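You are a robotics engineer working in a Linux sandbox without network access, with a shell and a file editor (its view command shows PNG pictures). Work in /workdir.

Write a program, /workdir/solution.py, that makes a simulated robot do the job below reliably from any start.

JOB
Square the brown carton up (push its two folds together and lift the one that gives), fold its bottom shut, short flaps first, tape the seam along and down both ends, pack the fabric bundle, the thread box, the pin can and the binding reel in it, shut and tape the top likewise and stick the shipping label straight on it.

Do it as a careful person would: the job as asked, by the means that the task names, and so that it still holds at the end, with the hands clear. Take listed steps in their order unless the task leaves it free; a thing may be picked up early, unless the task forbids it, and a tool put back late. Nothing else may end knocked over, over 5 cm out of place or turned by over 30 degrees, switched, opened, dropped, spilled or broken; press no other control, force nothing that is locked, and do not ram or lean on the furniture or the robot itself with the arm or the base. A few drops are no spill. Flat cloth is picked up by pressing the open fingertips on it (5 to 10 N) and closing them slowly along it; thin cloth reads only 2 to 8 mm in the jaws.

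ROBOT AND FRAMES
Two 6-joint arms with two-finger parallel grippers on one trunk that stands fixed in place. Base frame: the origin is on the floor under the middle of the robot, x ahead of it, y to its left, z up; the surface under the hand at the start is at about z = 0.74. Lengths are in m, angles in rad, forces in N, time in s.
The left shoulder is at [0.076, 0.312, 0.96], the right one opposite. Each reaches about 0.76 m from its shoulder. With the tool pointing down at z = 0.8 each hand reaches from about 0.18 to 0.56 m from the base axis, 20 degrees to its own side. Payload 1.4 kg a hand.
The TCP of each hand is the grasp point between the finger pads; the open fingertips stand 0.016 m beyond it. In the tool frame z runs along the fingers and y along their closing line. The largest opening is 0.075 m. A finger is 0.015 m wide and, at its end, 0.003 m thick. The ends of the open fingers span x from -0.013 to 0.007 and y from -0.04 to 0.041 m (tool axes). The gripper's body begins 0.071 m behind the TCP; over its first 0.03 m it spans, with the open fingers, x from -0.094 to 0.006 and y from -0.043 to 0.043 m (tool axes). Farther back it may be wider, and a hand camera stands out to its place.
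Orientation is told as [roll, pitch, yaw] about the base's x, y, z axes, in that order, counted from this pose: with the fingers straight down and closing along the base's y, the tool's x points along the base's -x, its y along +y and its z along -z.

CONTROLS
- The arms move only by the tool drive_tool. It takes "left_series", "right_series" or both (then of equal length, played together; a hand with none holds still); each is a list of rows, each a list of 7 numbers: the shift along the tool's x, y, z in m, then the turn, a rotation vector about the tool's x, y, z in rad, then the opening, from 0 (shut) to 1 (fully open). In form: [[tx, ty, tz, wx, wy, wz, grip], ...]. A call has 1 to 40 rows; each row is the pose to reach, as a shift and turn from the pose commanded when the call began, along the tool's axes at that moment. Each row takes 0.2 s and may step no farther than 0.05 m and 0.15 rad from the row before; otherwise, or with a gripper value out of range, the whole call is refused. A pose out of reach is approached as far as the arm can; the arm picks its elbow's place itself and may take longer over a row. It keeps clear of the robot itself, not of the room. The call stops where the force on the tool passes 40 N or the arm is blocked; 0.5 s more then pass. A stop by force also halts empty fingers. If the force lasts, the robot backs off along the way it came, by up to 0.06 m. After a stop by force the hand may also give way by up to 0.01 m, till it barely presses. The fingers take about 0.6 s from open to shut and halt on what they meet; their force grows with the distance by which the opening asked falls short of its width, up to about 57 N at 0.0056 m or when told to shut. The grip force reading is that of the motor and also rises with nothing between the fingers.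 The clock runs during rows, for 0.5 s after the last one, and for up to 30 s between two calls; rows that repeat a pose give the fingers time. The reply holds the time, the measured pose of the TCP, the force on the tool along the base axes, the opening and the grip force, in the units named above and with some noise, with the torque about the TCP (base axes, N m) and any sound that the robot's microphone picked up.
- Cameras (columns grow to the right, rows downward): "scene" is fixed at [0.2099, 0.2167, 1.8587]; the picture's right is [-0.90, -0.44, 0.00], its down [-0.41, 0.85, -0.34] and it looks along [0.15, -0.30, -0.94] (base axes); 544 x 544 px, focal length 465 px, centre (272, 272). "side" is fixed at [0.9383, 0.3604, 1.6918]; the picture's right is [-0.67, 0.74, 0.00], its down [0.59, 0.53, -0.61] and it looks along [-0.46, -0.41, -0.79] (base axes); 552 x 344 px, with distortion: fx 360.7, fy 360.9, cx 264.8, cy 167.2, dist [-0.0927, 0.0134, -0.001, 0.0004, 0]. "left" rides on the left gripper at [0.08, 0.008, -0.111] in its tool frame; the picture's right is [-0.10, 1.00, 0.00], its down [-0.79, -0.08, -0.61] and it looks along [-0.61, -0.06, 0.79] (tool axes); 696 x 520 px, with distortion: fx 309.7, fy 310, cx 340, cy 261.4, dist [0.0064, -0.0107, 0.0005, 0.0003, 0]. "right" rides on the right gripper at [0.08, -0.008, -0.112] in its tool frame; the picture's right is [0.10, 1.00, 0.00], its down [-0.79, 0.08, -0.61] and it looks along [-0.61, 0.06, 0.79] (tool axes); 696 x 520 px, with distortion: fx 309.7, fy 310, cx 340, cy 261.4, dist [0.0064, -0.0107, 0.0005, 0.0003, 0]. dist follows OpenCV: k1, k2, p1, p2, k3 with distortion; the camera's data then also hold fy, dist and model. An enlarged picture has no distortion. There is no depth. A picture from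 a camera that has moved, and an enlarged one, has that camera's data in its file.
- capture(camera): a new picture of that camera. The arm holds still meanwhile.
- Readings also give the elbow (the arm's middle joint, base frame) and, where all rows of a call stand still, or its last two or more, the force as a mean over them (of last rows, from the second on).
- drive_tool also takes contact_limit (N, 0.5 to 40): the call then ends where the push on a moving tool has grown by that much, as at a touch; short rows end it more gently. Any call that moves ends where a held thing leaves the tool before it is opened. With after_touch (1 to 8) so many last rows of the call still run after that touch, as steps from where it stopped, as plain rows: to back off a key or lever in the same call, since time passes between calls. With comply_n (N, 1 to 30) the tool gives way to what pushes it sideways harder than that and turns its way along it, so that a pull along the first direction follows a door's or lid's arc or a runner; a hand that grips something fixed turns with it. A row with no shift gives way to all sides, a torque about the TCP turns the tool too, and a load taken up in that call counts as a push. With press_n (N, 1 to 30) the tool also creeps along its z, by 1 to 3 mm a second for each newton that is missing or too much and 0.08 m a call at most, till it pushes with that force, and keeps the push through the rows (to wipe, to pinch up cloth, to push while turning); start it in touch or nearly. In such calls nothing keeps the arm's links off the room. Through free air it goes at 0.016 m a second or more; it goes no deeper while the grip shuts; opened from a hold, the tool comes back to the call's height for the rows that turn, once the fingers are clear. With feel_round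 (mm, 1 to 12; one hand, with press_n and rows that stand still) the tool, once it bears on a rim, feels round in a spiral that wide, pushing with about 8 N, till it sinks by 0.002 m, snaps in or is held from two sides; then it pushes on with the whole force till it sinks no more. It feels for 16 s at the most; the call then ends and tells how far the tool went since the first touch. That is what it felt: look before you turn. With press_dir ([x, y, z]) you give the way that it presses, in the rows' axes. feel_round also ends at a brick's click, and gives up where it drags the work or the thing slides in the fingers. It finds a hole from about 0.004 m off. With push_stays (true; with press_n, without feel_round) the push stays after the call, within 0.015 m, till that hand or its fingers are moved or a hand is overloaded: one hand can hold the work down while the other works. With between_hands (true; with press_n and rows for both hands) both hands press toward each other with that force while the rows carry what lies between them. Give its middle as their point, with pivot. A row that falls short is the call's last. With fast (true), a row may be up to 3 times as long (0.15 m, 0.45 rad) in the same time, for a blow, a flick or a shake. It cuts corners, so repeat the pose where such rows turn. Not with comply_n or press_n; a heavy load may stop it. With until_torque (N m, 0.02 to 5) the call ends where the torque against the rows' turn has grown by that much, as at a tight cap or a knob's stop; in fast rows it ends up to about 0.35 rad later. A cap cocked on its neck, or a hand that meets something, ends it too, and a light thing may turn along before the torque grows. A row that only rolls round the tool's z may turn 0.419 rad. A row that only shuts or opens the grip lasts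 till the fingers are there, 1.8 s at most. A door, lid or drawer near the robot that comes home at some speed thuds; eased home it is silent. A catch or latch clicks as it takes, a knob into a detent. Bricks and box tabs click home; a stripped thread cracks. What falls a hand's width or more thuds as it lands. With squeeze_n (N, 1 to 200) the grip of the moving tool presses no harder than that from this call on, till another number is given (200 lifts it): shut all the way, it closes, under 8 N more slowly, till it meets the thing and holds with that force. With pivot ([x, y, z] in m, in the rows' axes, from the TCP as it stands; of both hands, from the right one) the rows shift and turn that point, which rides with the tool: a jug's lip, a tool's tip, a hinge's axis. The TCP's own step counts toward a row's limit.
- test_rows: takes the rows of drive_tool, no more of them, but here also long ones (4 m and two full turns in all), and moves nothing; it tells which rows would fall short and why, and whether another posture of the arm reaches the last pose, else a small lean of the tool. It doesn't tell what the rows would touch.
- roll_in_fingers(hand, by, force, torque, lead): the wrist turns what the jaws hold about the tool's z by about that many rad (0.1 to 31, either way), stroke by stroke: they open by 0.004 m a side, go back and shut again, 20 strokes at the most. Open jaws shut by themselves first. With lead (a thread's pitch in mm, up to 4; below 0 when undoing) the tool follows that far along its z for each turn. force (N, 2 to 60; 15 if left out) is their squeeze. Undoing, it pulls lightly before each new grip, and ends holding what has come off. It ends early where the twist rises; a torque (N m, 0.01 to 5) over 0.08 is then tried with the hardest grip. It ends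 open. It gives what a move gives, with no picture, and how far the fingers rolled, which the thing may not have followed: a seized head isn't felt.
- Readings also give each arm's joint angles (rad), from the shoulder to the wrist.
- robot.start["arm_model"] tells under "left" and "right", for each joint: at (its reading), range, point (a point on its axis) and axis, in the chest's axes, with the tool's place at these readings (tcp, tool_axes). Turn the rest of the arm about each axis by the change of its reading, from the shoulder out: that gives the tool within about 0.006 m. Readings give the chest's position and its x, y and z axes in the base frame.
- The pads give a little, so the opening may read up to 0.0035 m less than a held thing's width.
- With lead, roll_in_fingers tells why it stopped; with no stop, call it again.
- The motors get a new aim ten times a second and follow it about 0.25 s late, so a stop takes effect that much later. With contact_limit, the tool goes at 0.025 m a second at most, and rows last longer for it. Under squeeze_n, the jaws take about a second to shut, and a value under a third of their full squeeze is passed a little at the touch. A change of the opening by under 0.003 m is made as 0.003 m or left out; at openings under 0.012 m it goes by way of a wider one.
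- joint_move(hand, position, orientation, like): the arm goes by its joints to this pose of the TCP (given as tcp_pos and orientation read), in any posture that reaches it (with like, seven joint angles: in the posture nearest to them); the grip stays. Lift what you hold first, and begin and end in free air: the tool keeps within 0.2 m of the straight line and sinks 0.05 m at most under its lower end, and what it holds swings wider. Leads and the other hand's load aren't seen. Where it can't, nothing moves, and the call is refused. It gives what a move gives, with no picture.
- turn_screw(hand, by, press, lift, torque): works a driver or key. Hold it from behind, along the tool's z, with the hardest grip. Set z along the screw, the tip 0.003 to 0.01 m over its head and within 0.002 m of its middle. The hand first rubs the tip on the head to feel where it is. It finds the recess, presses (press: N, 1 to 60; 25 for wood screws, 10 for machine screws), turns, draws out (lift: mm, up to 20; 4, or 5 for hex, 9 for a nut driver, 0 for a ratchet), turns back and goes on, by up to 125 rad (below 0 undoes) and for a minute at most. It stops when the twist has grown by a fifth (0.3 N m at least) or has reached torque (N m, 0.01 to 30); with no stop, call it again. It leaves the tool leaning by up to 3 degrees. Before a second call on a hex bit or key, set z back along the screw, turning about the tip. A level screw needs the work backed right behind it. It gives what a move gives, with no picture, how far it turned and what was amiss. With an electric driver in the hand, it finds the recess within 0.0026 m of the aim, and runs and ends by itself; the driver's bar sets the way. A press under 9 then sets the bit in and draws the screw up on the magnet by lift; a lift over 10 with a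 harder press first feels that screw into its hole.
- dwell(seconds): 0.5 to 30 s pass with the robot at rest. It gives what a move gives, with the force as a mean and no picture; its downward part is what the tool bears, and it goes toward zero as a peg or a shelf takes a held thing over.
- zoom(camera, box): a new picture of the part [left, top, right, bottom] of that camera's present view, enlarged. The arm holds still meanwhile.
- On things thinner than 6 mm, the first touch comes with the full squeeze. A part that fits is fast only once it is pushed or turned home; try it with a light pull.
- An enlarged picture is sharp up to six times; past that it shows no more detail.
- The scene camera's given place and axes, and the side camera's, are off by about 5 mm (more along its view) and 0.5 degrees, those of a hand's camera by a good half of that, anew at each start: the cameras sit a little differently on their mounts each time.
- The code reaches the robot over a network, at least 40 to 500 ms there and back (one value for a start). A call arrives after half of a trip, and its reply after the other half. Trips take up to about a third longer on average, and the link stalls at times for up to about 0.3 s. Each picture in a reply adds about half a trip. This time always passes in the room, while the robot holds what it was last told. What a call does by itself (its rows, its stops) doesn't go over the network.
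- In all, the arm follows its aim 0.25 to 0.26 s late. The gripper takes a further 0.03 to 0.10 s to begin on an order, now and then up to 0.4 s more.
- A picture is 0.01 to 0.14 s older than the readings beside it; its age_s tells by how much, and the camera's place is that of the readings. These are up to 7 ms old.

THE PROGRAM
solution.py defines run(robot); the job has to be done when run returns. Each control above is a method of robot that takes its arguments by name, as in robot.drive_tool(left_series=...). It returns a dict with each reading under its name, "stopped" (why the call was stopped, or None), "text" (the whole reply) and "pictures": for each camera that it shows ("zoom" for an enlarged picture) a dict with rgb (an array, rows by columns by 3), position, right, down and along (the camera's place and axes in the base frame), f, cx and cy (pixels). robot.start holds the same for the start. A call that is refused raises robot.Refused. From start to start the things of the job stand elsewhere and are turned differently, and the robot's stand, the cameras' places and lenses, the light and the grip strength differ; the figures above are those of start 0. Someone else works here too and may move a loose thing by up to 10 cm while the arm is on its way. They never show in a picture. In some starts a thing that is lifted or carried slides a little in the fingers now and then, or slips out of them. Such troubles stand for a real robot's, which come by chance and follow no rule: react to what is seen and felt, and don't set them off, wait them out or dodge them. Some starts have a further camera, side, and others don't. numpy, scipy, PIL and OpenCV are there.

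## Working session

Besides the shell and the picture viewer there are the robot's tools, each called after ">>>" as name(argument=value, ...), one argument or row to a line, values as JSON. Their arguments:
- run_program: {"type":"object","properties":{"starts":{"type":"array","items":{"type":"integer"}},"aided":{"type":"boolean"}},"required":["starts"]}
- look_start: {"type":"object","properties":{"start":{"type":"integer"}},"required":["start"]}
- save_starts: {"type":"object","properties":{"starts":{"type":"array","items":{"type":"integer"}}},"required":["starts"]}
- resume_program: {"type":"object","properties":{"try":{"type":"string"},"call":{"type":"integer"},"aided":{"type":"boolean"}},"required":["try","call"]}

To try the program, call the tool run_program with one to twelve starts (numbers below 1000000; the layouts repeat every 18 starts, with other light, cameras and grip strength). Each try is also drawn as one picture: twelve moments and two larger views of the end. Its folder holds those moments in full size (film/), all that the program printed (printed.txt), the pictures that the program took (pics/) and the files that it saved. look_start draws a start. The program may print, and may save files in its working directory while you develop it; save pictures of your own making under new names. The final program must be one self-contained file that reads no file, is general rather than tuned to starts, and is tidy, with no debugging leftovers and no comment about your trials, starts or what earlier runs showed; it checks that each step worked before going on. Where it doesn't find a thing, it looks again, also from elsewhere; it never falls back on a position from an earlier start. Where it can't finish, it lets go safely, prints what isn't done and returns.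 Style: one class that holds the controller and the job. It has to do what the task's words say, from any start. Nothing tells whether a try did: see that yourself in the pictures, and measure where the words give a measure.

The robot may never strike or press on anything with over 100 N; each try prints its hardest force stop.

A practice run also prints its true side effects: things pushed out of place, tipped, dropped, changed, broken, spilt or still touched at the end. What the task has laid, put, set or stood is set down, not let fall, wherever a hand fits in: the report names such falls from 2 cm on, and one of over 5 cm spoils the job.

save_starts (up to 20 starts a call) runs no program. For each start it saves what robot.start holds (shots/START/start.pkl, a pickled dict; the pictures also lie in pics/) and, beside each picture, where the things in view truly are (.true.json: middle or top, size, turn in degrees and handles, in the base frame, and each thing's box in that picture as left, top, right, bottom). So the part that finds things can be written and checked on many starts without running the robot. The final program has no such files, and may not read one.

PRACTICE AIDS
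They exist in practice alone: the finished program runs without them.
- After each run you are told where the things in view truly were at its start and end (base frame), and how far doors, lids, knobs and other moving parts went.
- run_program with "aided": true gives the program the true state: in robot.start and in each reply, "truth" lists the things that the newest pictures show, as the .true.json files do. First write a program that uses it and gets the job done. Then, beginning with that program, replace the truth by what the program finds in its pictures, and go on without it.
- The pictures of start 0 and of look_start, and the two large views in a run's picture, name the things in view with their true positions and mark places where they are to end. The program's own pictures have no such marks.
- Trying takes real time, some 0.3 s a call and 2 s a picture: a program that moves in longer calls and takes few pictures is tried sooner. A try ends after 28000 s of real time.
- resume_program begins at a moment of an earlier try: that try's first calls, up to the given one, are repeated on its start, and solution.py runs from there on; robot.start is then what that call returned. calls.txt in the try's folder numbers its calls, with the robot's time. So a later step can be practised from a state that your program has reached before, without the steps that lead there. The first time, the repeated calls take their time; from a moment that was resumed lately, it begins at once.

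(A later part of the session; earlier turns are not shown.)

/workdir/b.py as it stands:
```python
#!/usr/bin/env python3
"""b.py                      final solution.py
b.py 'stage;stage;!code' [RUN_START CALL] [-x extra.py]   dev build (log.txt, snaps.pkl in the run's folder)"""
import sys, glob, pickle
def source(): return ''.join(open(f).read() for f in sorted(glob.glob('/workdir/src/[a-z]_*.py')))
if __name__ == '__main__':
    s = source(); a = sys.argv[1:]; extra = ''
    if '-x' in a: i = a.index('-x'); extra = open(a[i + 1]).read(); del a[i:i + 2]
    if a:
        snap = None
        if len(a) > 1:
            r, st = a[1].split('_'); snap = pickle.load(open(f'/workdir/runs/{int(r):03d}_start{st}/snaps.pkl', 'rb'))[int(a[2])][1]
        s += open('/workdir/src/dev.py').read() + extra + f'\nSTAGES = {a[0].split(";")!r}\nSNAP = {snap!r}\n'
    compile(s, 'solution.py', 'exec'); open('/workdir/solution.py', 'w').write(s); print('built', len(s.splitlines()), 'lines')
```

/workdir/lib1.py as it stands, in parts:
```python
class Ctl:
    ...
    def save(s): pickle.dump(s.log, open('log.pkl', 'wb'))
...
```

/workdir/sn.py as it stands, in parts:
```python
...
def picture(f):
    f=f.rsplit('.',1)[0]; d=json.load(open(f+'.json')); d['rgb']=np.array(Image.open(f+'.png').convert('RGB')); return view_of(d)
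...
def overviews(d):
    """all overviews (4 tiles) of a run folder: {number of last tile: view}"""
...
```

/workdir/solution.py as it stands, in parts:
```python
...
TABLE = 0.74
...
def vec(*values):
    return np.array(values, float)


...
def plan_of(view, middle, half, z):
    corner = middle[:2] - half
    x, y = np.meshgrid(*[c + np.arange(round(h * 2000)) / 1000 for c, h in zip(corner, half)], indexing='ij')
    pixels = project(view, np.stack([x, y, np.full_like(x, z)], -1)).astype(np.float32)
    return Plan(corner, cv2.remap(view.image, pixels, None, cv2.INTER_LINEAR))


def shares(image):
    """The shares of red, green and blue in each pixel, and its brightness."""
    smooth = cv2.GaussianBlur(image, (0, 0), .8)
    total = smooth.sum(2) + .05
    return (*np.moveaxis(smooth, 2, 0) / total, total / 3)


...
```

>>> run_program(
  starts=[222,223,224,225,226,227,228,229,230,231,232,233],
)

```text
start 222: the program ran to its end; ended at 1067 s after 473 calls; force stops 0; side effects: none; picture: runs/096_start222/film.png
truly, at the start (base frame, m): brown carton middle [0.504, 0.149, 0.742], turned -85.0 degrees; fabric bundle middle [0.358, 0.318, 0.756], turned -87.0 degrees; brown carton inside top [0.467, 0.146, 0.821], turned -85.0 degrees; thread box middle [0.486, 0.345, 0.755], turned -91.0 degrees; pin can middle [0.461, -0.345, 0.753], turned -111.0 degrees; binding reel middle [0.399, -0.196, 0.757], turned -11.0 degrees; shipping label middle [0.576, 0.357, 0.815], turned -85.0 degrees; brown carton back bottom flap middle [0.434, -0.013, 0.751], turned to 0.0 degrees (shut 90.0, open 0.0); brown carton right bottom flap middle [0.44, -0.037, 0.744], turned to -0.0 degrees (shut 90.0, open 0.0); brown carton back wall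 middle [0.517, -0.007, 0.751], turned to 178.0 degrees (shut 90.0, open 0.0); brown carton front bottom flap middle [0.421, 0.142, 0.742], turned to 0.0 degrees (shut 90.0, open 0.0); brown carton left bottom flap middle [0.423, 0.166, 0.748], turned to 0.0 degrees (shut 90.0, open 0.0); brown carton left wall middle [0.503, 0.172, 0.748], turned to 2.0 degrees (shut 90.0, open 0.0); brown carton back top flap middle [0.6, 0.0, 0.751], turned to 0.0 degrees (shut 90.0, open 0.0); brown carton front top flap middle [0.588, 0.155, 0.742], turned to 0.0 degrees (shut 90.0, open 0.0); brown carton left top flap middle [0.582, 0.178, 0.748], turned to 0.0 degrees (shut 90.0, open 0.0)
truly, at the end (base frame, m): brown carton middle [0.531, 0.012, 0.785], turned -68.0 degrees; fabric bundle middle [0.479, 0.034, 0.763], turned 111.0 degrees; brown carton inside top [0.457, -0.018, 0.748], turned -68.0 degrees; thread box middle [0.424, 0.01, 0.762], turned 113.0 degrees; binding reel middle [0.458, -0.066, 0.764], turned 38.0 degrees; shipping label middle [0.421, -0.027, 0.831], turned -158.0 degrees
truly, parts that move: brown carton back bottom flap turns from 90 (shut) to 0 (open) degrees: 0 at the start, -7.6 to 90.3 on the way, 90 at the end; brown carton right bottom flap turns from 90 (shut) to 0 (open) degrees: -0 at the start, -0.5 to 142.7 on the way, 89.7 at the end; brown carton back wall turns from 90 (shut) to 0 (open) degrees: 178 at the start, 45 to 178 on the way, 90.3 at the end; brown carton front bottom flap turns from 90 (shut) to 0 (open) degrees: 0 at the start, -4.8 to 90.3 on the way, 90 at the end; brown carton left bottom flap turns from 90 (shut) to 0 (open) degrees: 0 at the start, 0 to 145.6 on the way, 89.7 at the end; brown carton left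 wall turns from 90 (shut) to 0 (open) degrees: 2 at the start, 2 to 135 on the way, 89.7 at the end; brown carton back top flap turns from 90 (shut) to 0 (open) degrees: 0 at the start, -5.2 to 90.3 on the way, 90.2 at the end; brown carton front top flap turns from 90 (shut) to 0 (open) degrees: 0 at the start, -12.8 to 90.3 on the way, 90.2 at the end

start 223: the program ran to its end; ended at 1029 s after 492 calls; force stops 0; side effects: none; picture: runs/096_start223/film.png
truly, at the start (base frame, m): brown carton middle [0.461, 0.269, 0.742], turned -78.0 degrees; fabric bundle middle [0.33, 0.447, 0.756], turned -74.0 degrees; brown carton inside top [0.425, 0.262, 0.821], turned -78.0 degrees; thread box middle [0.419, 0.462, 0.755], turned -84.0 degrees; pin can middle [0.412, -0.06, 0.753], turned 99.0 degrees; binding reel middle [0.416, -0.18, 0.757], turned -67.0 degrees; shipping label middle [0.507, 0.485, 0.815], turned -78.0 degrees; brown carton left bottom flap middle [0.379, 0.276, 0.748], turned to 0.0 degrees (shut 90.0, open 0.0); brown carton front bottom flap middle [0.38, 0.253, 0.742], turned to 0.0 degrees (shut 90.0, open 0.0); label feeder middle [0.533, 0.49, 0.777], turned -78.0 degrees; brown carton left wall middle [0.457, 0.292, 0.748], turned to 2.0 degrees (shut 90.0, open 0.0)
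truly, at the end (base frame, m): brown carton middle [0.533, 0.001, 0.785], turned -67.0 degrees; fabric bundle middle [0.481, 0.016, 0.763], turned 112.0 degrees; brown carton inside top [0.46, -0.031, 0.748], turned -67.0 degrees; thread box middle [0.418, -0.004, 0.762], turned 112.0 degrees; pin can middle [0.522, -0.07, 0.76], turned -40.0 degrees; binding reel middle [0.462, -0.08, 0.764], turned -14.0 degrees; shipping label middle [0.427, -0.049, 0.831], turned -156.0 degrees; label feeder middle [0.533, 0.49, 0.777], turned -78.0 degrees
truly, parts that move: brown carton left bottom flap turns from 90 (shut) to 0 (open) degrees: 0 at the start, 0 to 147.2 on the way, 89.7 at the end; brown carton front bottom flap turns from 90 (shut) to 0 (open) degrees: 0 at the start, -1.3 to 90.3 on the way, 90 at the end; brown carton left wall turns from 90 (shut) to 0 (open) degrees: 2 at the start, 2 to 135 on the way, 89.5 at the end; brown carton left top flap turns from 90 (shut) to 0 (open) degrees: 0 at the start, -1.2 to 123.6 on the way, 89.9 at the end; brown carton front top flap turns from 90 (shut) to 0 (open) degrees: 0 at the start, -13.4 to 90.3 on the way, 90.2 at the end; brown carton back bottom flap turns from 90 (shut) to 0 (open) degrees: 0 at the start, -7.5 to 90.3 on the way, 90 at the end; brown carton back wall turns from 90 (shut) to 0 (open) degrees: 178 at the start, 45 to 178 on the way, 90.5 at the end; brown carton right bottom flap turns from 90 (shut) to 0 (open) degrees: -0 at the start, -0 to 90 on the way, 89.9 at the end

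start 224: the program ran to its end; ended at 1185 s after 471 calls; force stops 0; side effects: none; picture: runs/096_start224/film.png
truly, at the start (base frame, m): brown carton middle [0.551, 0.139, 0.742], turned -111.0 degrees; fabric bundle middle [0.411, 0.406, 0.756], turned 69.0 degrees; brown carton inside top [0.516, 0.153, 0.821], turned -111.0 degrees; thread box middle [0.508, 0.41, 0.755], turned -86.0 degrees; pin can middle [0.408, -0.163, 0.753], turned 148.0 degrees; binding reel middle [0.403, -0.258, 0.757], turned -123.0 degrees; shipping label middle [0.597, 0.444, 0.815], turned -77.0 degrees; brown carton right bottom flap middle [0.412, 0.001, 0.744], turned to -0.0 degrees (shut 90.0, open 0.0); brown carton back bottom flap middle [0.417, 0.024, 0.751], turned to 0.0 degrees (shut 90.0, open 0.0); brown carton back wall middle [0.495, -0.006, 0.751], turned to 178.0 degrees (shut 90.0, open 0.0); brown carton back top flap middle [0.573, -0.036, 0.751], turned to 0.0 degrees (shut 90.0, open 0.0); brown carton front bottom flap middle [0.474, 0.17, 0.742], turned to 0.0 degrees (shut 90.0, open 0.0); brown carton left bottom flap middle [0.486, 0.19, 0.748], turned to 0.0 degrees (shut 90.0, open 0.0); brown carton left wall middle [0.56, 0.161, 0.748], turned to 2.0 degrees (shut 90.0, open 0.0); brown carton front top flap middle [0.629, 0.109, 0.742], turned to 0.0 degrees (shut 90.0, open 0.0); brown carton left top flap middle [0.634, 0.132, 0.748], turned to 0.0 degrees (shut 90.0, open 0.0)
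truly, at the end (base frame, m): brown carton middle [0.54, 0.014, 0.785], turned -66.0 degrees; fabric bundle middle [0.486, 0.035, 0.763], turned -69.0 degrees; brown carton inside top [0.467, -0.019, 0.748], turned -66.0 degrees; thread box middle [0.43, 0.008, 0.762], turned -68.0 degrees; pin can middle [0.53, -0.06, 0.76], turned 169.0 degrees; binding reel middle [0.467, -0.066, 0.764], turned -12.0 degrees; shipping label middle [0.428, -0.026, 0.831], turned -156.0 degrees; red tape gun middle [0.465, -0.446, 0.769], turned -100.0 degrees
truly, parts that move: brown carton right bottom flap turns from 90 (shut) to 0 (open) degrees: -0 at the start, -0 to 90 on the way, 89.9 at the end; brown carton back bottom flap turns from 90 (shut) to 0 (open) degrees: 0 at the start, -8.1 to 90.3 on the way, 90 at the end; brown carton back wall turns from 90 (shut) to 0 (open) degrees: 178 at the start, 45 to 178 on the way, 90.3 at the end; brown carton back top flap turns from 90 (shut) to 0 (open) degrees: 0 at the start, -6.4 to 90.3 on the way, 90.1 at the end; brown carton front bottom flap turns from 90 (shut) to 0 (open) degrees: 0 at the start, -5.4 to 90.3 on the way, 90 at the end; brown carton left bottom flap turns from 90 (shut) to 0 (open) degrees: 0 at the start, -0.1 to 146.5 on the way, 89.7 at the end; brown carton left wall turns from 90 (shut) to 0 (open) degrees: 2 at the start, 2 to 135 on the way, 89.7 at the end; brown carton front top flap turns from 90 (shut) to 0 (open) degrees: 0 at the start, -13.4 to 90.3 on the way, 90.1 at the end

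start 225: the program ran to its end; ended at 1138 s after 498 calls; force stops 0; side effects: none; picture: runs/096_start225/film.png
truly, at the start (base frame, m): brown carton middle [0.456, 0.074, 0.742], turned -90.0 degrees; fabric bundle middle [0.356, 0.353, 0.756], turned -99.0 degrees; brown carton inside top [0.418, 0.074, 0.821], turned -90.0 degrees; thread box middle [0.44, 0.332, 0.755], turned 73.0 degrees; pin can middle [0.33, -0.262, 0.753], turned -1.0 degrees; binding reel middle [0.333, -0.344, 0.757], turned -143.0 degrees; shipping label middle [0.543, 0.277, 0.815], turned -90.0 degrees; brown carton back bottom flap middle [0.374, -0.082, 0.751], turned to 0.0 degrees (shut 90.0, open 0.0); brown carton left bottom flap middle [0.376, 0.097, 0.748], turned to 0.0 degrees (shut 90.0, open 0.0); brown carton back wall middle [0.457, -0.082, 0.751], turned to 178.0 degrees (shut 90.0, open 0.0); brown carton front bottom flap middle [0.373, 0.074, 0.742], turned to 0.0 degrees (shut 90.0, open 0.0); brown carton left wall middle [0.456, 0.098, 0.748], turned to 2.0 degrees (shut 90.0, open 0.0); brown carton back top flap middle [0.54, -0.081, 0.751], turned to 0.0 degrees (shut 90.0, open 0.0); label feeder middle [0.569, 0.277, 0.777], turned -90.0 degrees; brown carton left top flap middle [0.535, 0.098, 0.748], turned to 0.0 degrees (shut 90.0, open 0.0); brown carton front top flap middle [0.539, 0.075, 0.742], turned to 0.0 degrees (shut 90.0, open 0.0)
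truly, at the end (base frame, m): brown carton middle [0.537, -0.016, 0.785], turned -68.0 degrees; fabric bundle middle [0.484, 0.0, 0.763], turned 110.0 degrees; brown carton inside top [0.463, -0.045, 0.748], turned -68.0 degrees; thread box middle [0.423, -0.019, 0.762], turned -71.0 degrees; pin can middle [0.52, -0.087, 0.76], turned 138.0 degrees; binding reel middle [0.459, -0.096, 0.764], turned -35.0 degrees; shipping label middle [0.427, -0.055, 0.831], turned -158.0 degrees; red tape gun middle [0.46, -0.55, 0.769], turned -129.0 degrees
truly, parts that move: brown carton back bottom flap turns from 90 (shut) to 0 (open) degrees: 0 at the start, -8.8 to 90.3 on the way, 90 at the end; brown carton left bottom flap turns from 90 (shut) to 0 (open) degrees: 0 at the start, -0.1 to 145.5 on the way, 89.7 at the end; brown carton back wall turns from 90 (shut) to 0 (open) degrees: 178 at the start, 45 to 178 on the way, 90.3 at the end; brown carton front bottom flap turns from 90 (shut) to 0 (open) degrees: 0 at the start, -4.2 to 90.3 on the way, 90 at the end; brown carton left wall turns from 90 (shut) to 0 (open) degrees: 2 at the start, 2 to 135 on the way, 89.7 at the end; brown carton back top flap turns from 90 (shut) to 0 (open) degrees: 0 at the start, -8 to 90.3 on the way, 90.2 at the end; brown carton left top flap turns from 90 (shut) to 0 (open) degrees: 0 at the start, -1.5 to 123.6 on the way, 89.9 at the end; brown carton front top flap turns from 90 (shut) to 0 (open) degrees: 0 at the start, -15.3 to 90.3 on the way, 90.2 at the end
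Trying again, as a move was cut short.

start 226: the program ran to its end; ended at 1048 s after 530 calls; force stops 0; side effects: none; picture: runs/096_start226/film.png
truly, at the start (base frame, m): brown carton middle [0.516, 0.256, 0.742], turned -86.0 degrees; fabric bundle middle [0.41, 0.45, 0.756], turned -82.0 degrees; brown carton inside top [0.478, 0.254, 0.821], turned -86.0 degrees; thread box middle [0.5, 0.453, 0.755], turned -92.0 degrees; pin can middle [0.399, -0.073, 0.753], turned 116.0 degrees; binding reel middle [0.435, -0.223, 0.757], turned -34.0 degrees; shipping label middle [0.591, 0.464, 0.815], turned -86.0 degrees; brown carton left bottom flap middle [0.435, 0.275, 0.748], turned to 0.0 degrees (shut 90.0, open 0.0); brown carton back bottom flap middle [0.443, 0.096, 0.751], turned to 0.0 degrees (shut 90.0, open 0.0); brown carton right bottom flap middle [0.448, 0.072, 0.744], turned to -0.0 degrees (shut 90.0, open 0.0); brown carton front bottom flap middle [0.433, 0.251, 0.742], turned to 0.0 degrees (shut 90.0, open 0.0); brown carton left wall middle [0.514, 0.28, 0.748], turned to 2.0 degrees (shut 90.0, open 0.0); brown carton back wall middle [0.526, 0.101, 0.751], turned to 178.0 degrees (shut 90.0, open 0.0); label feeder middle [0.616, 0.465, 0.777], turned -86.0 degrees; brown carton left top flap middle [0.594, 0.285, 0.748], turned to 0.0 degrees (shut 90.0, open 0.0); brown carton front top flap middle [0.599, 0.262, 0.742], turned to 0.0 degrees (shut 90.0, open 0.0)
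truly, at the end (base frame, m): brown carton middle [0.533, 0.001, 0.785], turned -67.0 degrees; brown carton inside top [0.46, -0.031, 0.748], turned -67.0 degrees; thread box middle [0.417, 0.0, 0.762], turned 111.0 degrees; pin can middle [0.524, -0.069, 0.76], turned -42.0 degrees; binding reel middle [0.461, -0.079, 0.764], turned 19.0 degrees; shipping label middle [0.427, -0.049, 0.831], turned -157.0 degrees
truly, parts that move: brown carton left bottom flap turns from 90 (shut) to 0 (open) degrees: 0 at the start, 0 to 147.9 on the way, 89.7 at the end; brown carton back bottom flap turns from 90 (shut) to 0 (open) degrees: 0 at the start, -7.2 to 90.3 on the way, 90 at the end; brown carton right bottom flap turns from 90 (shut) to 0 (open) degrees: -0 at the start, -0.2 to 141.3 on the way, 89.7 at the end; brown carton front bottom flap turns from 90 (shut) to 0 (open) degrees: 0 at the start, -4.2 to 90.3 on the way, 90 at the end; brown carton left wall turns from 90 (shut) to 0 (open) degrees: 2 at the start, 2 to 135 on the way, 89.7 at the end; brown carton back wall turns from 90 (shut) to 0 (open) degrees: 178 at the start, 45 to 178 on the way, 90.3 at the end; brown carton left top flap turns from 90 (shut) to 0 (open) degrees: 0 at the start, -1.2 to 123.6 on the way, 89.9 at the end; brown carton front top flap turns from 90 (shut) to 0 (open) degrees: 0 at the start, -13.1 to 90.3 on the way, 90.2 at the end

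start 227: the program ran to its end; ended at 1334 s after 537 calls; force stops 0; side effects: none; picture: runs/096_start227/film.png
truly, at the start (base frame, m): brown carton middle [0.536, 0.155, 0.742], turned -112.0 degrees; fabric bundle middle [0.29, 0.394, 0.756], turned 111.0 degrees; brown carton inside top [0.501, 0.169, 0.821], turned -112.0 degrees; thread box middle [0.337, 0.273, 0.755], turned -86.0 degrees; pin can middle [0.419, -0.115, 0.753], turned -60.0 degrees; binding reel middle [0.475, -0.225, 0.757], turned -65.0 degrees; shipping label middle [0.479, 0.455, 0.815], turned -91.0 degrees; brown carton left bottom flap middle [0.471, 0.206, 0.748], turned to 0.0 degrees (shut 90.0, open 0.0); brown carton front bottom flap middle [0.458, 0.186, 0.742], turned to 0.0 degrees (shut 90.0, open 0.0); label feeder middle [0.505, 0.454, 0.777], turned -91.0 degrees; brown carton back bottom flap middle [0.4, 0.041, 0.751], turned to 0.0 degrees (shut 90.0, open 0.0); brown carton left wall middle [0.545, 0.177, 0.748], turned to 2.0 degrees (shut 90.0, open 0.0); brown carton right bottom flap middle [0.395, 0.018, 0.744], turned to -0.0 degrees (shut 90.0, open 0.0); brown carton back wall middle [0.477, 0.01, 0.751], turned to 178.0 degrees (shut 90.0, open 0.0); brown carton right wall middle [0.469, -0.012, 0.744], turned to 2.0 degrees (shut 90.0, open 0.0); brown carton left top flap middle [0.618, 0.147, 0.748], turned to 0.0 degrees (shut 90.0, open 0.0)
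truly, at the end (base frame, m): brown carton middle [0.535, 0.005, 0.785], turned -67.0 degrees; fabric bundle middle [0.481, 0.018, 0.763], turned -69.0 degrees; brown carton inside top [0.461, -0.026, 0.748], turned -67.0 degrees; thread box middle [0.422, 0.0, 0.762], turned 113.0 degrees; shipping label middle [0.426, -0.037, 0.831], turned -157.0 degrees; red tape gun middle [0.478, -0.384, 0.769], turned -69.0 degrees; label feeder middle [0.505, 0.454, 0.777], turned -91.0 degrees
truly, parts that move: brown carton left bottom flap turns from 90 (shut) to 0 (open) degrees: 0 at the start, 0 to 147.7 on the way, 89.7 at the end; brown carton front bottom flap turns from 90 (shut) to 0 (open) degrees: 0 at the start, -5.7 to 90.3 on the way, 90 at the end; brown carton back bottom flap turns from 90 (shut) to 0 (open) degrees: 0 at the start, -7.4 to 90.3 on the way, 90 at the end; brown carton left wall turns from 90 (shut) to 0 (open) degrees: 2 at the start, 2 to 135 on the way, 89.7 at the end; brown carton right bottom flap turns from 90 (shut) to 0 (open) degrees: -0 at the start, -0.6 to 147 on the way, 89.8 at the end; brown carton back wall turns from 90 (shut) to 0 (open) degrees: 178 at the start, 45 to 178 on the way, 90.3 at the end; brown carton right wall turns from 90 (shut) to 0 (open) degrees: 2 at the start, 2 to 135 on the way, 89.7 at the end; brown carton left top flap turns from 90 (shut) to 0 (open) degrees: 0 at the start, -1.1 to 123.6 on the way, 89.9 at the end
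Trying again, as the pin can has moved.

start 228: the program ran to its end; ended at 1001 s after 479 calls; force stops 0; side effects: none; picture: runs/096_start228/film.png
truly, at the start (base frame, m): brown carton middle [0.529, 0.113, 0.742], turned -92.0 degrees; fabric bundle middle [0.444, 0.317, 0.756], turned -88.0 degrees; brown carton inside top [0.491, 0.115, 0.821], turned -92.0 degrees; thread box middle [0.534, 0.31, 0.755], turned -98.0 degrees; pin can middle [0.394, -0.25, 0.753], turned -139.0 degrees; binding reel middle [0.389, -0.336, 0.757], turned 57.0 degrees; shipping label middle [0.625, 0.311, 0.815], turned -92.0 degrees; brown carton left bottom flap middle [0.45, 0.14, 0.748], turned to 0.0 degrees (shut 90.0, open 0.0); brown carton front bottom flap middle [0.445, 0.117, 0.742], turned to 0.0 degrees (shut 90.0, open 0.0); brown carton back bottom flap middle [0.439, -0.039, 0.751], turned to 0.0 degrees (shut 90.0, open 0.0); brown carton right bottom flap middle [0.442, -0.063, 0.744], turned to -0.0 degrees (shut 90.0, open 0.0); brown carton left wall middle [0.53, 0.137, 0.748], turned to 2.0 degrees (shut 90.0, open 0.0); brown carton back wall middle [0.522, -0.043, 0.751], turned to 178.0 degrees (shut 90.0, open 0.0); brown carton left top flap middle [0.609, 0.133, 0.748], turned to 0.0 degrees (shut 90.0, open 0.0); label feeder middle [0.651, 0.31, 0.777], turned -92.0 degrees; brown carton front top flap middle [0.612, 0.109, 0.742], turned to 0.0 degrees (shut 90.0, open 0.0)
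truly, at the end (base frame, m): brown carton middle [0.521, 0.0, 0.785], turned -66.0 degrees; fabric bundle middle [0.472, 0.014, 0.763], turned 115.0 degrees; brown carton inside top [0.448, -0.032, 0.748], turned -66.0 degrees; thread box middle [0.413, -0.009, 0.762], turned 114.0 degrees; pin can middle [0.511, -0.073, 0.76], turned 68.0 degrees; binding reel middle [0.448, -0.083, 0.764], turned 170.0 degrees; shipping label middle [0.416, -0.049, 0.831], turned -156.0 degrees; red tape gun middle [0.477, -0.458, 0.769], turned -110.0 degrees
truly, parts that move: brown carton left bottom flap turns from 90 (shut) to 0 (open) degrees: 0 at the start, 0 to 145.3 on the way, 89.7 at the end; brown carton front bottom flap turns from 90 (shut) to 0 (open) degrees: 0 at the start, -4.4 to 90.3 on the way, 90 at the end; brown carton back bottom flap turns from 90 (shut) to 0 (open) degrees: 0 at the start, -7.1 to 90.3 on the way, 90 at the end; brown carton right bottom flap turns from 90 (shut) to 0 (open) degrees: -0 at the start, -0.3 to 146.5 on the way, 89.8 at the end; brown carton left wall turns from 90 (shut) to 0 (open) degrees: 2 at the start, 2 to 135 on the way, 89.5 at the end; brown carton back wall turns from 90 (shut) to 0 (open) degrees: 178 at the start, 45 to 178 on the way, 90.5 at the end; brown carton left top flap turns from 90 (shut) to 0 (open) degrees: 0 at the start, -1.3 to 123.6 on the way, 89.9 at the end; brown carton front top flap turns from 90 (shut) to 0 (open) degrees: 0 at the start, -14.6 to 90.3 on the way, 90.2 at the end

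start 229: the program ran to its end; ended at 1054 s after 486 calls; force stops 0; side effects: none; picture: runs/096_start229/film.png
truly, at the start (base frame, m): brown carton middle [0.491, -0.038, 0.742], turned -88.0 degrees; fabric bundle middle [0.422, 0.314, 0.756], turned -84.0 degrees; brown carton inside top [0.454, -0.039, 0.821], turned -88.0 degrees; thread box middle [0.502, 0.275, 0.755], turned -89.0 degrees; pin can middle [0.34, -0.222, 0.753], turned -51.0 degrees; binding reel middle [0.329, -0.363, 0.757], turned 93.0 degrees; shipping label middle [0.608, 0.28, 0.815], turned -102.0 degrees; brown carton back bottom flap middle [0.414, -0.197, 0.751], turned to 0.0 degrees (shut 90.0, open 0.0); brown carton back wall middle [0.498, -0.193, 0.751], turned to 178.0 degrees (shut 90.0, open 0.0); brown carton front bottom flap middle [0.408, -0.041, 0.742], turned to 0.0 degrees (shut 90.0, open 0.0); brown carton left bottom flap middle [0.411, -0.017, 0.748], turned to 0.0 degrees (shut 90.0, open 0.0); brown carton left wall middle [0.49, -0.014, 0.748], turned to 2.0 degrees (shut 90.0, open 0.0); brown carton back top flap middle [0.581, -0.19, 0.751], turned to 0.0 degrees (shut 90.0, open 0.0); brown carton front top flap middle [0.575, -0.034, 0.742], turned to 0.0 degrees (shut 90.0, open 0.0); brown carton left top flap middle [0.57, -0.011, 0.748], turned to 0.0 degrees (shut 90.0, open 0.0); red tape gun middle [0.613, -0.35, 0.769], turned -13.0 degrees
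truly, at the end (base frame, m): brown carton middle [0.542, 0.012, 0.785], turned -70.0 degrees; fabric bundle middle [0.492, 0.032, 0.763], turned 109.0 degrees; brown carton inside top [0.467, -0.016, 0.748], turned -70.0 degrees; thread box middle [0.432, 0.011, 0.762], turned 113.0 degrees; binding reel middle [0.466, -0.07, 0.764], turned -159.0 degrees; shipping label middle [0.429, -0.023, 0.831], turned -160.0 degrees; red tape gun middle [0.392, -0.493, 0.769], turned -119.0 degrees
truly, parts that move: brown carton back bottom flap turns from 90 (shut) to 0 (open) degrees: 0 at the start, -7.5 to 90.3 on the way, 90 at the end; brown carton back wall turns from 90 (shut) to 0 (open) degrees: 178 at the start, 45 to 178 on the way, 90.4 at the end; brown carton front bottom flap turns from 90 (shut) to 0 (open) degrees: 0 at the start, -5.5 to 90.3 on the way, 90 at the end; brown carton left bottom flap turns from 90 (shut) to 0 (open) degrees: 0 at the start, -0.1 to 145.9 on the way, 89.7 at the end; brown carton left wall turns from 90 (shut) to 0 (open) degrees: 2 at the start, 2 to 135 on the way, 89.6 at the end; brown carton back top flap turns from 90 (shut) to 0 (open) degrees: 0 at the start, -7.6 to 90.3 on the way, 90.2 at the end; brown carton front top flap turns from 90 (shut) to 0 (open) degrees: 0 at the start, -13.8 to 90.3 on the way, 90.2 at the end; brown carton left top flap turns from 90 (shut) to 0 (open) degrees: 0 at the start, -1.5 to 123.6 on the way, 89.9 at the end

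start 230: the program ran to its end; ended at 1032 s after 491 calls; force stops 0; side effects: none; picture: runs/096_start230/film.png
truly, at the start (base frame, m): brown carton middle [0.516, 0.067, 0.742], turned -67.0 degrees; fabric bundle middle [0.509, 0.45, 0.756], turned 23.0 degrees; brown carton inside top [0.481, 0.053, 0.821], turned -67.0 degrees; thread box middle [0.574, 0.257, 0.755], turned -94.0 degrees; pin can middle [0.399, -0.131, 0.753], turned 34.0 degrees; binding reel middle [0.38, -0.292, 0.757], turned -103.0 degrees; shipping label middle [0.696, 0.252, 0.815], turned -69.0 degrees; brown carton left bottom flap middle [0.433, 0.059, 0.748], turned to 0.0 degrees (shut 90.0, open 0.0); brown carton front bottom flap middle [0.439, 0.035, 0.742], turned to 0.0 degrees (shut 90.0, open 0.0); brown carton back bottom flap middle [0.499, -0.109, 0.751], turned to 0.0 degrees (shut 90.0, open 0.0); brown carton right bottom flap middle [0.511, -0.129, 0.744], turned to -0.0 degrees (shut 90.0, open 0.0); brown carton left wall middle [0.507, 0.089, 0.748], turned to 2.0 degrees (shut 90.0, open 0.0); brown carton back wall middle [0.576, -0.077, 0.751], turned to 178.0 degrees (shut 90.0, open 0.0); brown carton left top flap middle [0.58, 0.12, 0.748], turned to 0.0 degrees (shut 90.0, open 0.0); brown carton front top flap middle [0.593, 0.099, 0.742], turned to 0.0 degrees (shut 90.0, open 0.0)
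truly, at the end (base frame, m): brown carton middle [0.529, 0.018, 0.785], turned -66.0 degrees; fabric bundle middle [0.477, 0.035, 0.763], turned -65.0 degrees; brown carton inside top [0.457, -0.015, 0.748], turned -66.0 degrees; thread box middle [0.422, 0.006, 0.762], turned 116.0 degrees; pin can middle [0.521, -0.052, 0.76], turned -49.0 degrees; binding reel middle [0.459, -0.063, 0.764], turned 9.0 degrees; shipping label middle [0.422, -0.033, 0.831], turned -156.0 degrees; red tape gun middle [0.458, -0.44, 0.769], turned -99.0 degrees
truly, parts that move: brown carton left bottom flap turns from 90 (shut) to 0 (open) degrees: 0 at the start, -0.2 to 142.9 on the way, 89.7 at the end; brown carton front bottom flap turns from 90 (shut) to 0 (open) degrees: 0 at the start, -4 to 90.3 on the way, 90 at the end; brown carton back bottom flap turns from 90 (shut) to 0 (open) degrees: 0 at the start, -7.8 to 90.3 on the way, 90 at the end; brown carton right bottom flap turns from 90 (shut) to 0 (open) degrees: -0 at the start, -0.3 to 143.9 on the way, 89.9 at the end; brown carton left wall turns from 90 (shut) to 0 (open) degrees: 2 at the start, 2 to 135 on the way, 89.5 at the end; brown carton back wall turns from 90 (shut) to 0 (open) degrees: 178 at the start, 45 to 178 on the way, 90.5 at the end; brown carton left top flap turns from 90 (shut) to 0 (open) degrees: 0 at the start, -1.3 to 123.6 on the way, 89.9 at the end; brown carton front top flap turns from 90 (shut) to 0 (open) degrees: 0 at the start, -14.7 to 90.3 on the way, 90.2 at the end

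start 231: the program ran to its end; ended at 1200 s after 479 calls; force stops 0; side effects: none; picture: runs/096_start231/film.png
truly, at the start (base frame, m): brown carton middle [0.459, -0.006, 0.742], turned -102.0 degrees; fabric bundle middle [0.628, 0.018, 0.756], turned 80.0 degrees; brown carton inside top [0.422, 0.002, 0.821], turned -102.0 degrees; thread box middle [0.497, 0.188, 0.755], turned -108.0 degrees; pin can middle [0.3, -0.307, 0.753], turned -102.0 degrees; binding reel middle [0.244, -0.455, 0.757], turned 177.0 degrees; shipping label middle [0.587, 0.174, 0.815], turned -102.0 degrees; brown carton back bottom flap middle [0.345, -0.141, 0.751], turned to 0.0 degrees (shut 90.0, open 0.0); brown carton back wall middle [0.427, -0.158, 0.751], turned to 178.0 degrees (shut 90.0, open 0.0); brown carton back top flap middle [0.508, -0.175, 0.751], turned to 0.0 degrees (shut 90.0, open 0.0); brown carton front bottom flap middle [0.378, 0.012, 0.742], turned to 0.0 degrees (shut 90.0, open 0.0); brown carton left bottom flap middle [0.386, 0.034, 0.748], turned to 0.0 degrees (shut 90.0, open 0.0); brown carton left wall middle [0.464, 0.018, 0.748], turned to 2.0 degrees (shut 90.0, open 0.0); brown carton front top flap middle [0.541, -0.023, 0.742], turned to 0.0 degrees (shut 90.0, open 0.0); red tape gun middle [0.508, -0.398, 0.769], turned -2.0 degrees; brown carton left top flap middle [0.542, 0.001, 0.748], turned to 0.0 degrees (shut 90.0, open 0.0)
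truly, at the end (base frame, m): brown carton middle [0.534, -0.079, 0.785], turned -65.0 degrees; fabric bundle middle [0.486, -0.065, 0.763], turned -64.0 degrees; brown carton inside top [0.461, -0.112, 0.748], turned -65.0 degrees; thread box middle [0.426, -0.083, 0.762], turned 114.0 degrees; pin can middle [0.522, -0.154, 0.76], turned -77.0 degrees; binding reel middle [0.461, -0.166, 0.764], turned -99.0 degrees; shipping label middle [0.425, -0.12, 0.831], turned -155.0 degrees; red tape gun middle [0.331, -0.519, 0.769], turned -109.0 degrees
truly, parts that move: brown carton back bottom flap turns from 90 (shut) to 0 (open) degrees: 0 at the start, -7.7 to 90.3 on the way, 90 at the end; brown carton back wall turns from 90 (shut) to 0 (open) degrees: 178 at the start, 45 to 178 on the way, 90.5 at the end; brown carton back top flap turns from 90 (shut) to 0 (open) degrees: 0 at the start, -6.8 to 90.3 on the way, 90.2 at the end; brown carton front bottom flap turns from 90 (shut) to 0 (open) degrees: 0 at the start, -7.1 to 90.3 on the way, 90 at the end; brown carton left bottom flap turns from 90 (shut) to 0 (open) degrees: 0 at the start, -0.3 to 142.4 on the way, 89.7 at the end; brown carton left wall turns from 90 (shut) to 0 (open) degrees: 2 at the start, 2 to 135 on the way, 89.5 at the end; brown carton front top flap turns from 90 (shut) to 0 (open) degrees: 0 at the start, -14.4 to 90.3 on the way, 90.2 at the end; brown carton left top flap turns from 90 (shut) to 0 (open) degrees: 0 at the start, -1.5 to 120.1 on the way, 89.9 at the end

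start 232: the program ran to its end; ended at 1021 s after 484 calls; force stops 0; side effects: none; picture: runs/096_start232/film.png
truly, at the start (base frame, m): brown carton middle [0.484, 0.08, 0.742], turned -98.0 degrees; fabric bundle middle [0.419, 0.29, 0.756], turned -94.0 degrees; brown carton inside top [0.447, 0.085, 0.821], turned -98.0 degrees; thread box middle [0.508, 0.275, 0.755], turned -104.0 degrees; pin can middle [0.347, -0.233, 0.753], turned -98.0 degrees; binding reel middle [0.34, -0.339, 0.757], turned -108.0 degrees; shipping label middle [0.599, 0.268, 0.815], turned -98.0 degrees; brown carton back bottom flap middle [0.38, -0.063, 0.751], turned to 0.0 degrees (shut 90.0, open 0.0); brown carton back wall middle [0.462, -0.075, 0.751], turned to 178.0 degrees (shut 90.0, open 0.0); brown carton front bottom flap middle [0.401, 0.091, 0.742], turned to 0.0 degrees (shut 90.0, open 0.0); brown carton left bottom flap middle [0.408, 0.114, 0.748], turned to 0.0 degrees (shut 90.0, open 0.0); brown carton back top flap middle [0.545, -0.086, 0.751], turned to 0.0 degrees (shut 90.0, open 0.0); brown carton left wall middle [0.487, 0.103, 0.748], turned to 2.0 degrees (shut 90.0, open 0.0); brown carton front top flap middle [0.566, 0.068, 0.742], turned to 0.0 degrees (shut 90.0, open 0.0); brown carton left top flap middle [0.566, 0.092, 0.748], turned to 0.0 degrees (shut 90.0, open 0.0)
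truly, at the end (base frame, m): brown carton middle [0.524, 0.005, 0.785], turned -67.0 degrees; fabric bundle middle [0.469, 0.022, 0.763], turned 112.0 degrees; brown carton inside top [0.451, -0.026, 0.748], turned -67.0 degrees; thread box middle [0.412, 0.004, 0.762], turned -68.0 degrees; pin can middle [0.517, -0.061, 0.76], turned -105.0 degrees; binding reel middle [0.455, -0.075, 0.764], turned 4.0 degrees; shipping label middle [0.418, -0.042, 0.831], turned -158.0 degrees; red tape gun middle [0.418, -0.455, 0.769], turned -120.0 degrees
truly, parts that move: brown carton back bottom flap turns from 90 (shut) to 0 (open) degrees: 0 at the start, -7.8 to 90.3 on the way, 90 at the end; brown carton back wall turns from 90 (shut) to 0 (open) degrees: 178 at the start, 45 to 178 on the way, 90.2 at the end; brown carton front bottom flap turns from 90 (shut) to 0 (open) degrees: 0 at the start, -4.8 to 90.3 on the way, 90 at the end; brown carton left bottom flap turns from 90 (shut) to 0 (open) degrees: 0 at the start, 0 to 144.5 on the way, 89.7 at the end; brown carton back top flap turns from 90 (shut) to 0 (open) degrees: 0 at the start, -6.8 to 90.3 on the way, 90.2 at the end; brown carton left wall turns from 90 (shut) to 0 (open) degrees: 2 at the start, 2 to 135 on the way, 89.8 at the end; brown carton front top flap turns from 90 (shut) to 0 (open) degrees: 0 at the start, -13.2 to 90.3 on the way, 90.2 at the end; brown carton left top flap turns from 90 (shut) to 0 (open) degrees: 0 at the start, -1 to 123.5 on the way, 89.9 at the end

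start 233: the program ran to its end; ended at 1035 s after 478 calls; force stops 0; side effects: none; picture: runs/096_start233/film.png
truly, at the start (base frame, m): brown carton middle [0.473, 0.062, 0.742], turned -107.0 degrees; fabric bundle middle [0.392, 0.315, 0.756], turned -156.0 degrees; brown carton inside top [0.437, 0.073, 0.821], turned -107.0 degrees; thread box middle [0.502, 0.271, 0.755], turned -95.0 degrees; pin can middle [0.314, -0.215, 0.753], turned -69.0 degrees; binding reel middle [0.297, -0.307, 0.757], turned -115.0 degrees; shipping label middle [0.596, 0.237, 0.815], turned -97.0 degrees; brown carton back bottom flap middle [0.347, -0.062, 0.751], turned to 0.0 degrees (shut 90.0, open 0.0); brown carton right bottom flap middle [0.344, -0.086, 0.744], turned to -0.0 degrees (shut 90.0, open 0.0); brown carton back wall middle [0.426, -0.087, 0.751], turned to 178.0 degrees (shut 90.0, open 0.0); brown carton right wall middle [0.419, -0.109, 0.744], turned to 2.0 degrees (shut 90.0, open 0.0); brown carton front bottom flap middle [0.393, 0.087, 0.742], turned to 0.0 degrees (shut 90.0, open 0.0); brown carton left bottom flap middle [0.404, 0.108, 0.748], turned to 0.0 degrees (shut 90.0, open 0.0); brown carton back top flap middle [0.506, -0.111, 0.751], turned to 0.0 degrees (shut 90.0, open 0.0); brown carton right top flap middle [0.495, -0.133, 0.744], turned to -0.0 degrees (shut 90.0, open 0.0); brown carton left wall middle [0.48, 0.085, 0.748], turned to 2.0 degrees (shut 90.0, open 0.0)
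truly, at the end (base frame, m): brown carton middle [0.531, -0.015, 0.785], turned -66.0 degrees; brown carton inside top [0.458, -0.047, 0.748], turned -66.0 degrees; thread box middle [0.419, -0.019, 0.762], turned 112.0 degrees; pin can middle [0.52, -0.088, 0.76], turned 41.0 degrees; binding reel middle [0.459, -0.097, 0.764], turned -3.0 degrees; shipping label middle [0.421, -0.058, 0.831], turned -157.0 degrees; red tape gun middle [0.38, -0.448, 0.769], turned -101.0 degrees
truly, parts that move: brown carton back bottom flap turns from 90 (shut) to 0 (open) degrees: 0 at the start, -7.2 to 90.3 on the way, 90 at the end; brown carton right bottom flap turns from 90 (shut) to 0 (open) degrees: -0 at the start, -0.6 to 147.7 on the way, 89.7 at the end; brown carton back wall turns from 90 (shut) to 0 (open) degrees: 178 at the start, 45 to 178 on the way, 90.3 at the end; brown carton right wall turns from 90 (shut) to 0 (open) degrees: 2 at the start, 2 to 135 on the way, 89.7 at the end; brown carton front bottom flap turns from 90 (shut) to 0 (open) degrees: 0 at the start, -5.8 to 90.3 on the way, 90 at the end; brown carton left bottom flap turns from 90 (shut) to 0 (open) degrees: 0 at the start, 0 to 143.5 on the way, 89.7 at the end; brown carton back top flap turns from 90 (shut) to 0 (open) degrees: 0 at the start, -5.6 to 90.3 on the way, 90.2 at the end; brown carton right top flap turns from 90 (shut) to 0 (open) degrees: -0 at the start, -0 to 122.6 on the way, 89.9 at the end
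```

```bash
cd /workdir && export OMP_NUM_THREADS=1 && cmp solution.py final_096.py && cat > t_packed.py <<'E'
from sn import *
import sys
T=[]
for d in sorted(sum([glob.glob('runs/'+a) for a in sys.argv[1:]],[])):
    o=overviews(d)
    for k in sorted(o)[::-1][6:]:
        pl=plan_of(o[k](),vec(.47,-.05,0),vec(.17,.17),TABLE+.06); r,g,b,l=shares(pl.image)
        if ((b-g>.025)&(r-g>.08)).sum()+(g-np.maximum(r,b)>.025).sum()+((b-g>.06)&(g>r)).sum()>150: break
    im=cv2.resize(np.clip(pl.image[::-1,::-1]*190,0,255).astype(np.uint8),(400,400)); cv2.putText(im,d[-3:],(5,22),0,.8,(255,0,0),2); T.append(im)
T+=[T[0]*0]*(-len(T)%4)
Image.fromarray(np.vstack([np.hstack(T[i:i+4]) for i in range(0,len(T),4)])).save('v/m.png')
E
python3 t_packed.py '096_*'
```

```text
(no output)
```

View /workdir/v/m.png

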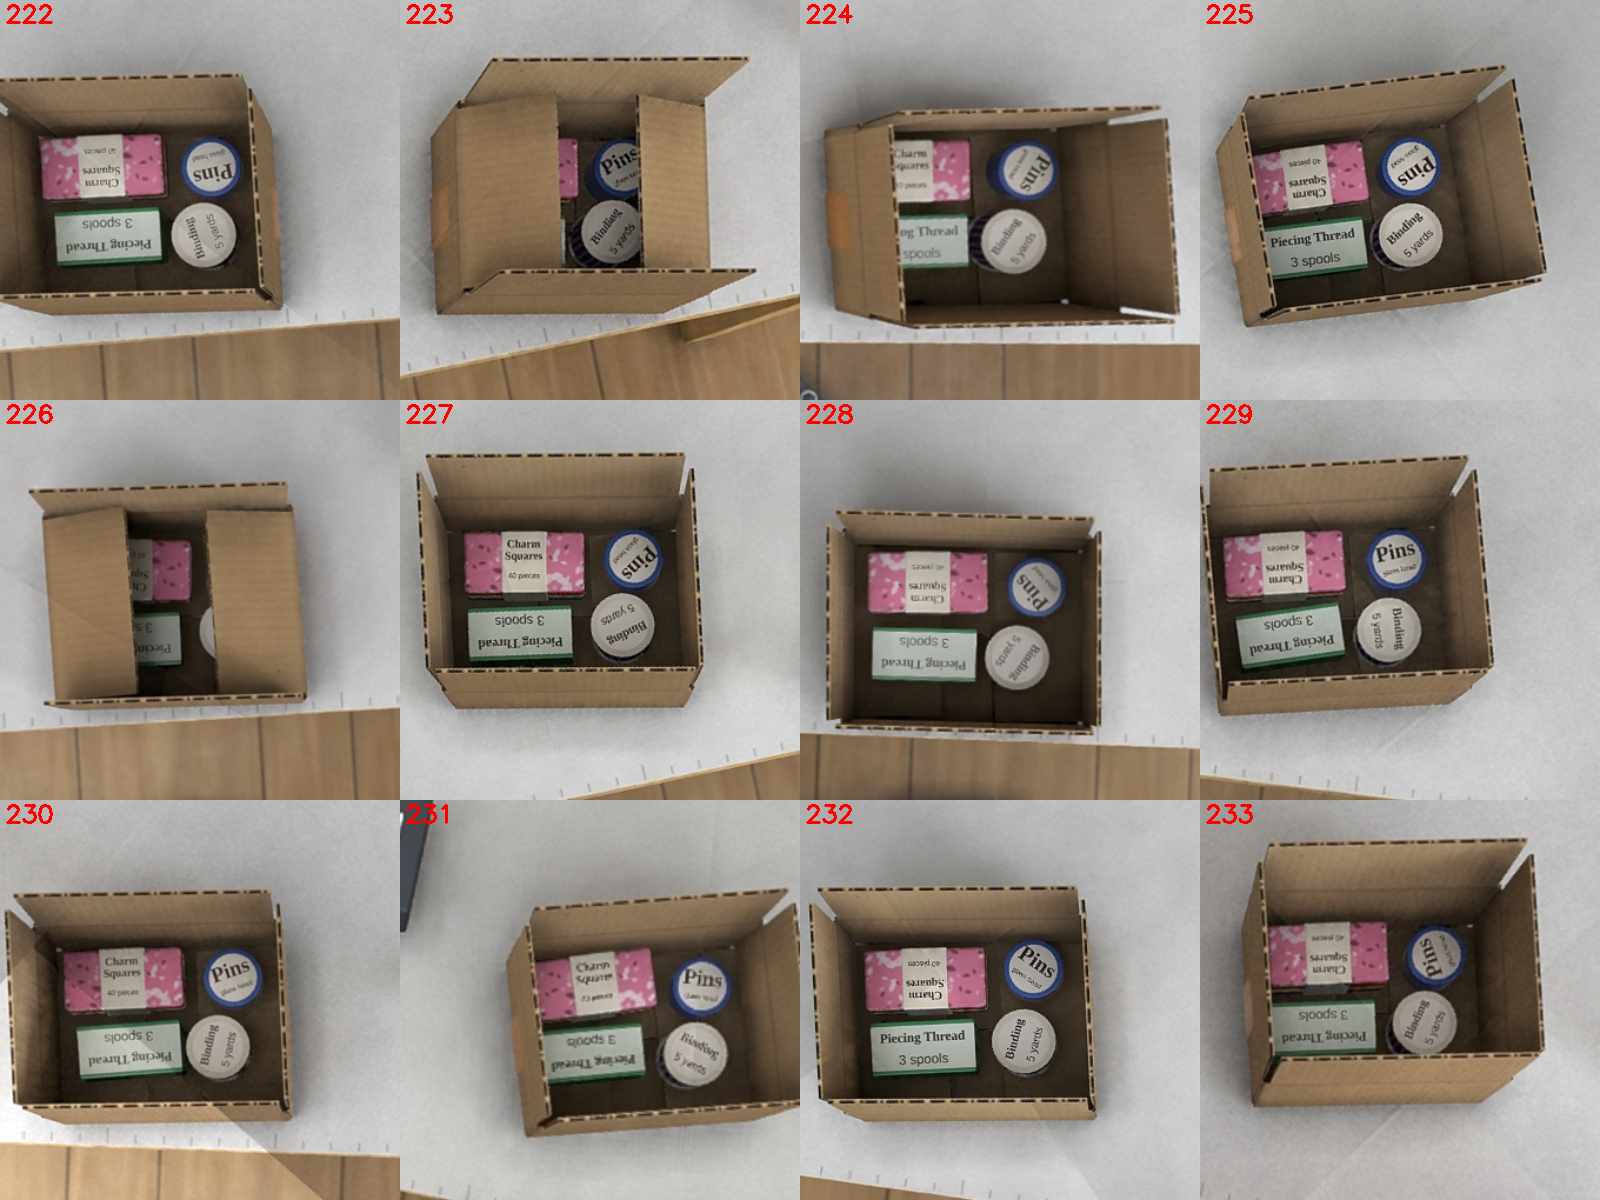

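```bash
cd /workdir && export OMP_NUM_THREADS=1 && cat > t_done.py <<'E'
from sn import *
import sys
T=[]
def tile(v,z,t):
    im=cv2.resize(np.clip(plan_of(v,vec(.46,-.05,0),vec(.18,.18),z).image[::-1,::-1]*190,0,255).astype(np.uint8),(300,300),interpolation=cv2.INTER_AREA); cv2.putText(im,t,(5,18),0,.6,(255,0,0),2); return im
for d in sorted(sum([glob.glob('runs/'+a) for a in sys.argv[1:]],[])):
    o=overviews(d)
    for k in sorted(o)[9:]:
        v=o[k](); r,g,b,l=shares(plan_of(v,vec(.46,-.05,0),vec(.12,.12),.9).image)
        if ((r>.49)&(b<.17)&(l>.4)).sum()>4500: break
    T+=[tile(v,.89,d[-3:]+' bottom'),tile(picture([f for f in sorted(glob.glob(d+'/pics/*_zoom.png'))][-2]),.82,d[-3:]+' end')]
T+=[T[0]*0]*(-len(T)%6)
Image.fromarray(np.vstack([np.hstack(T[i:i+6]) for i in range(0,len(T),6)])).save('v/m.png')
E
python3 t_done.py '096_*'; grep -n joint_move runs/096_start225/calls.txt
```

```text
2:2 4.5 s joint_move
3:3 5.5 s joint_move
115:115 222.5 s joint_move
116:116 223.5 s joint_move
146:146 286.6 s joint_move
```

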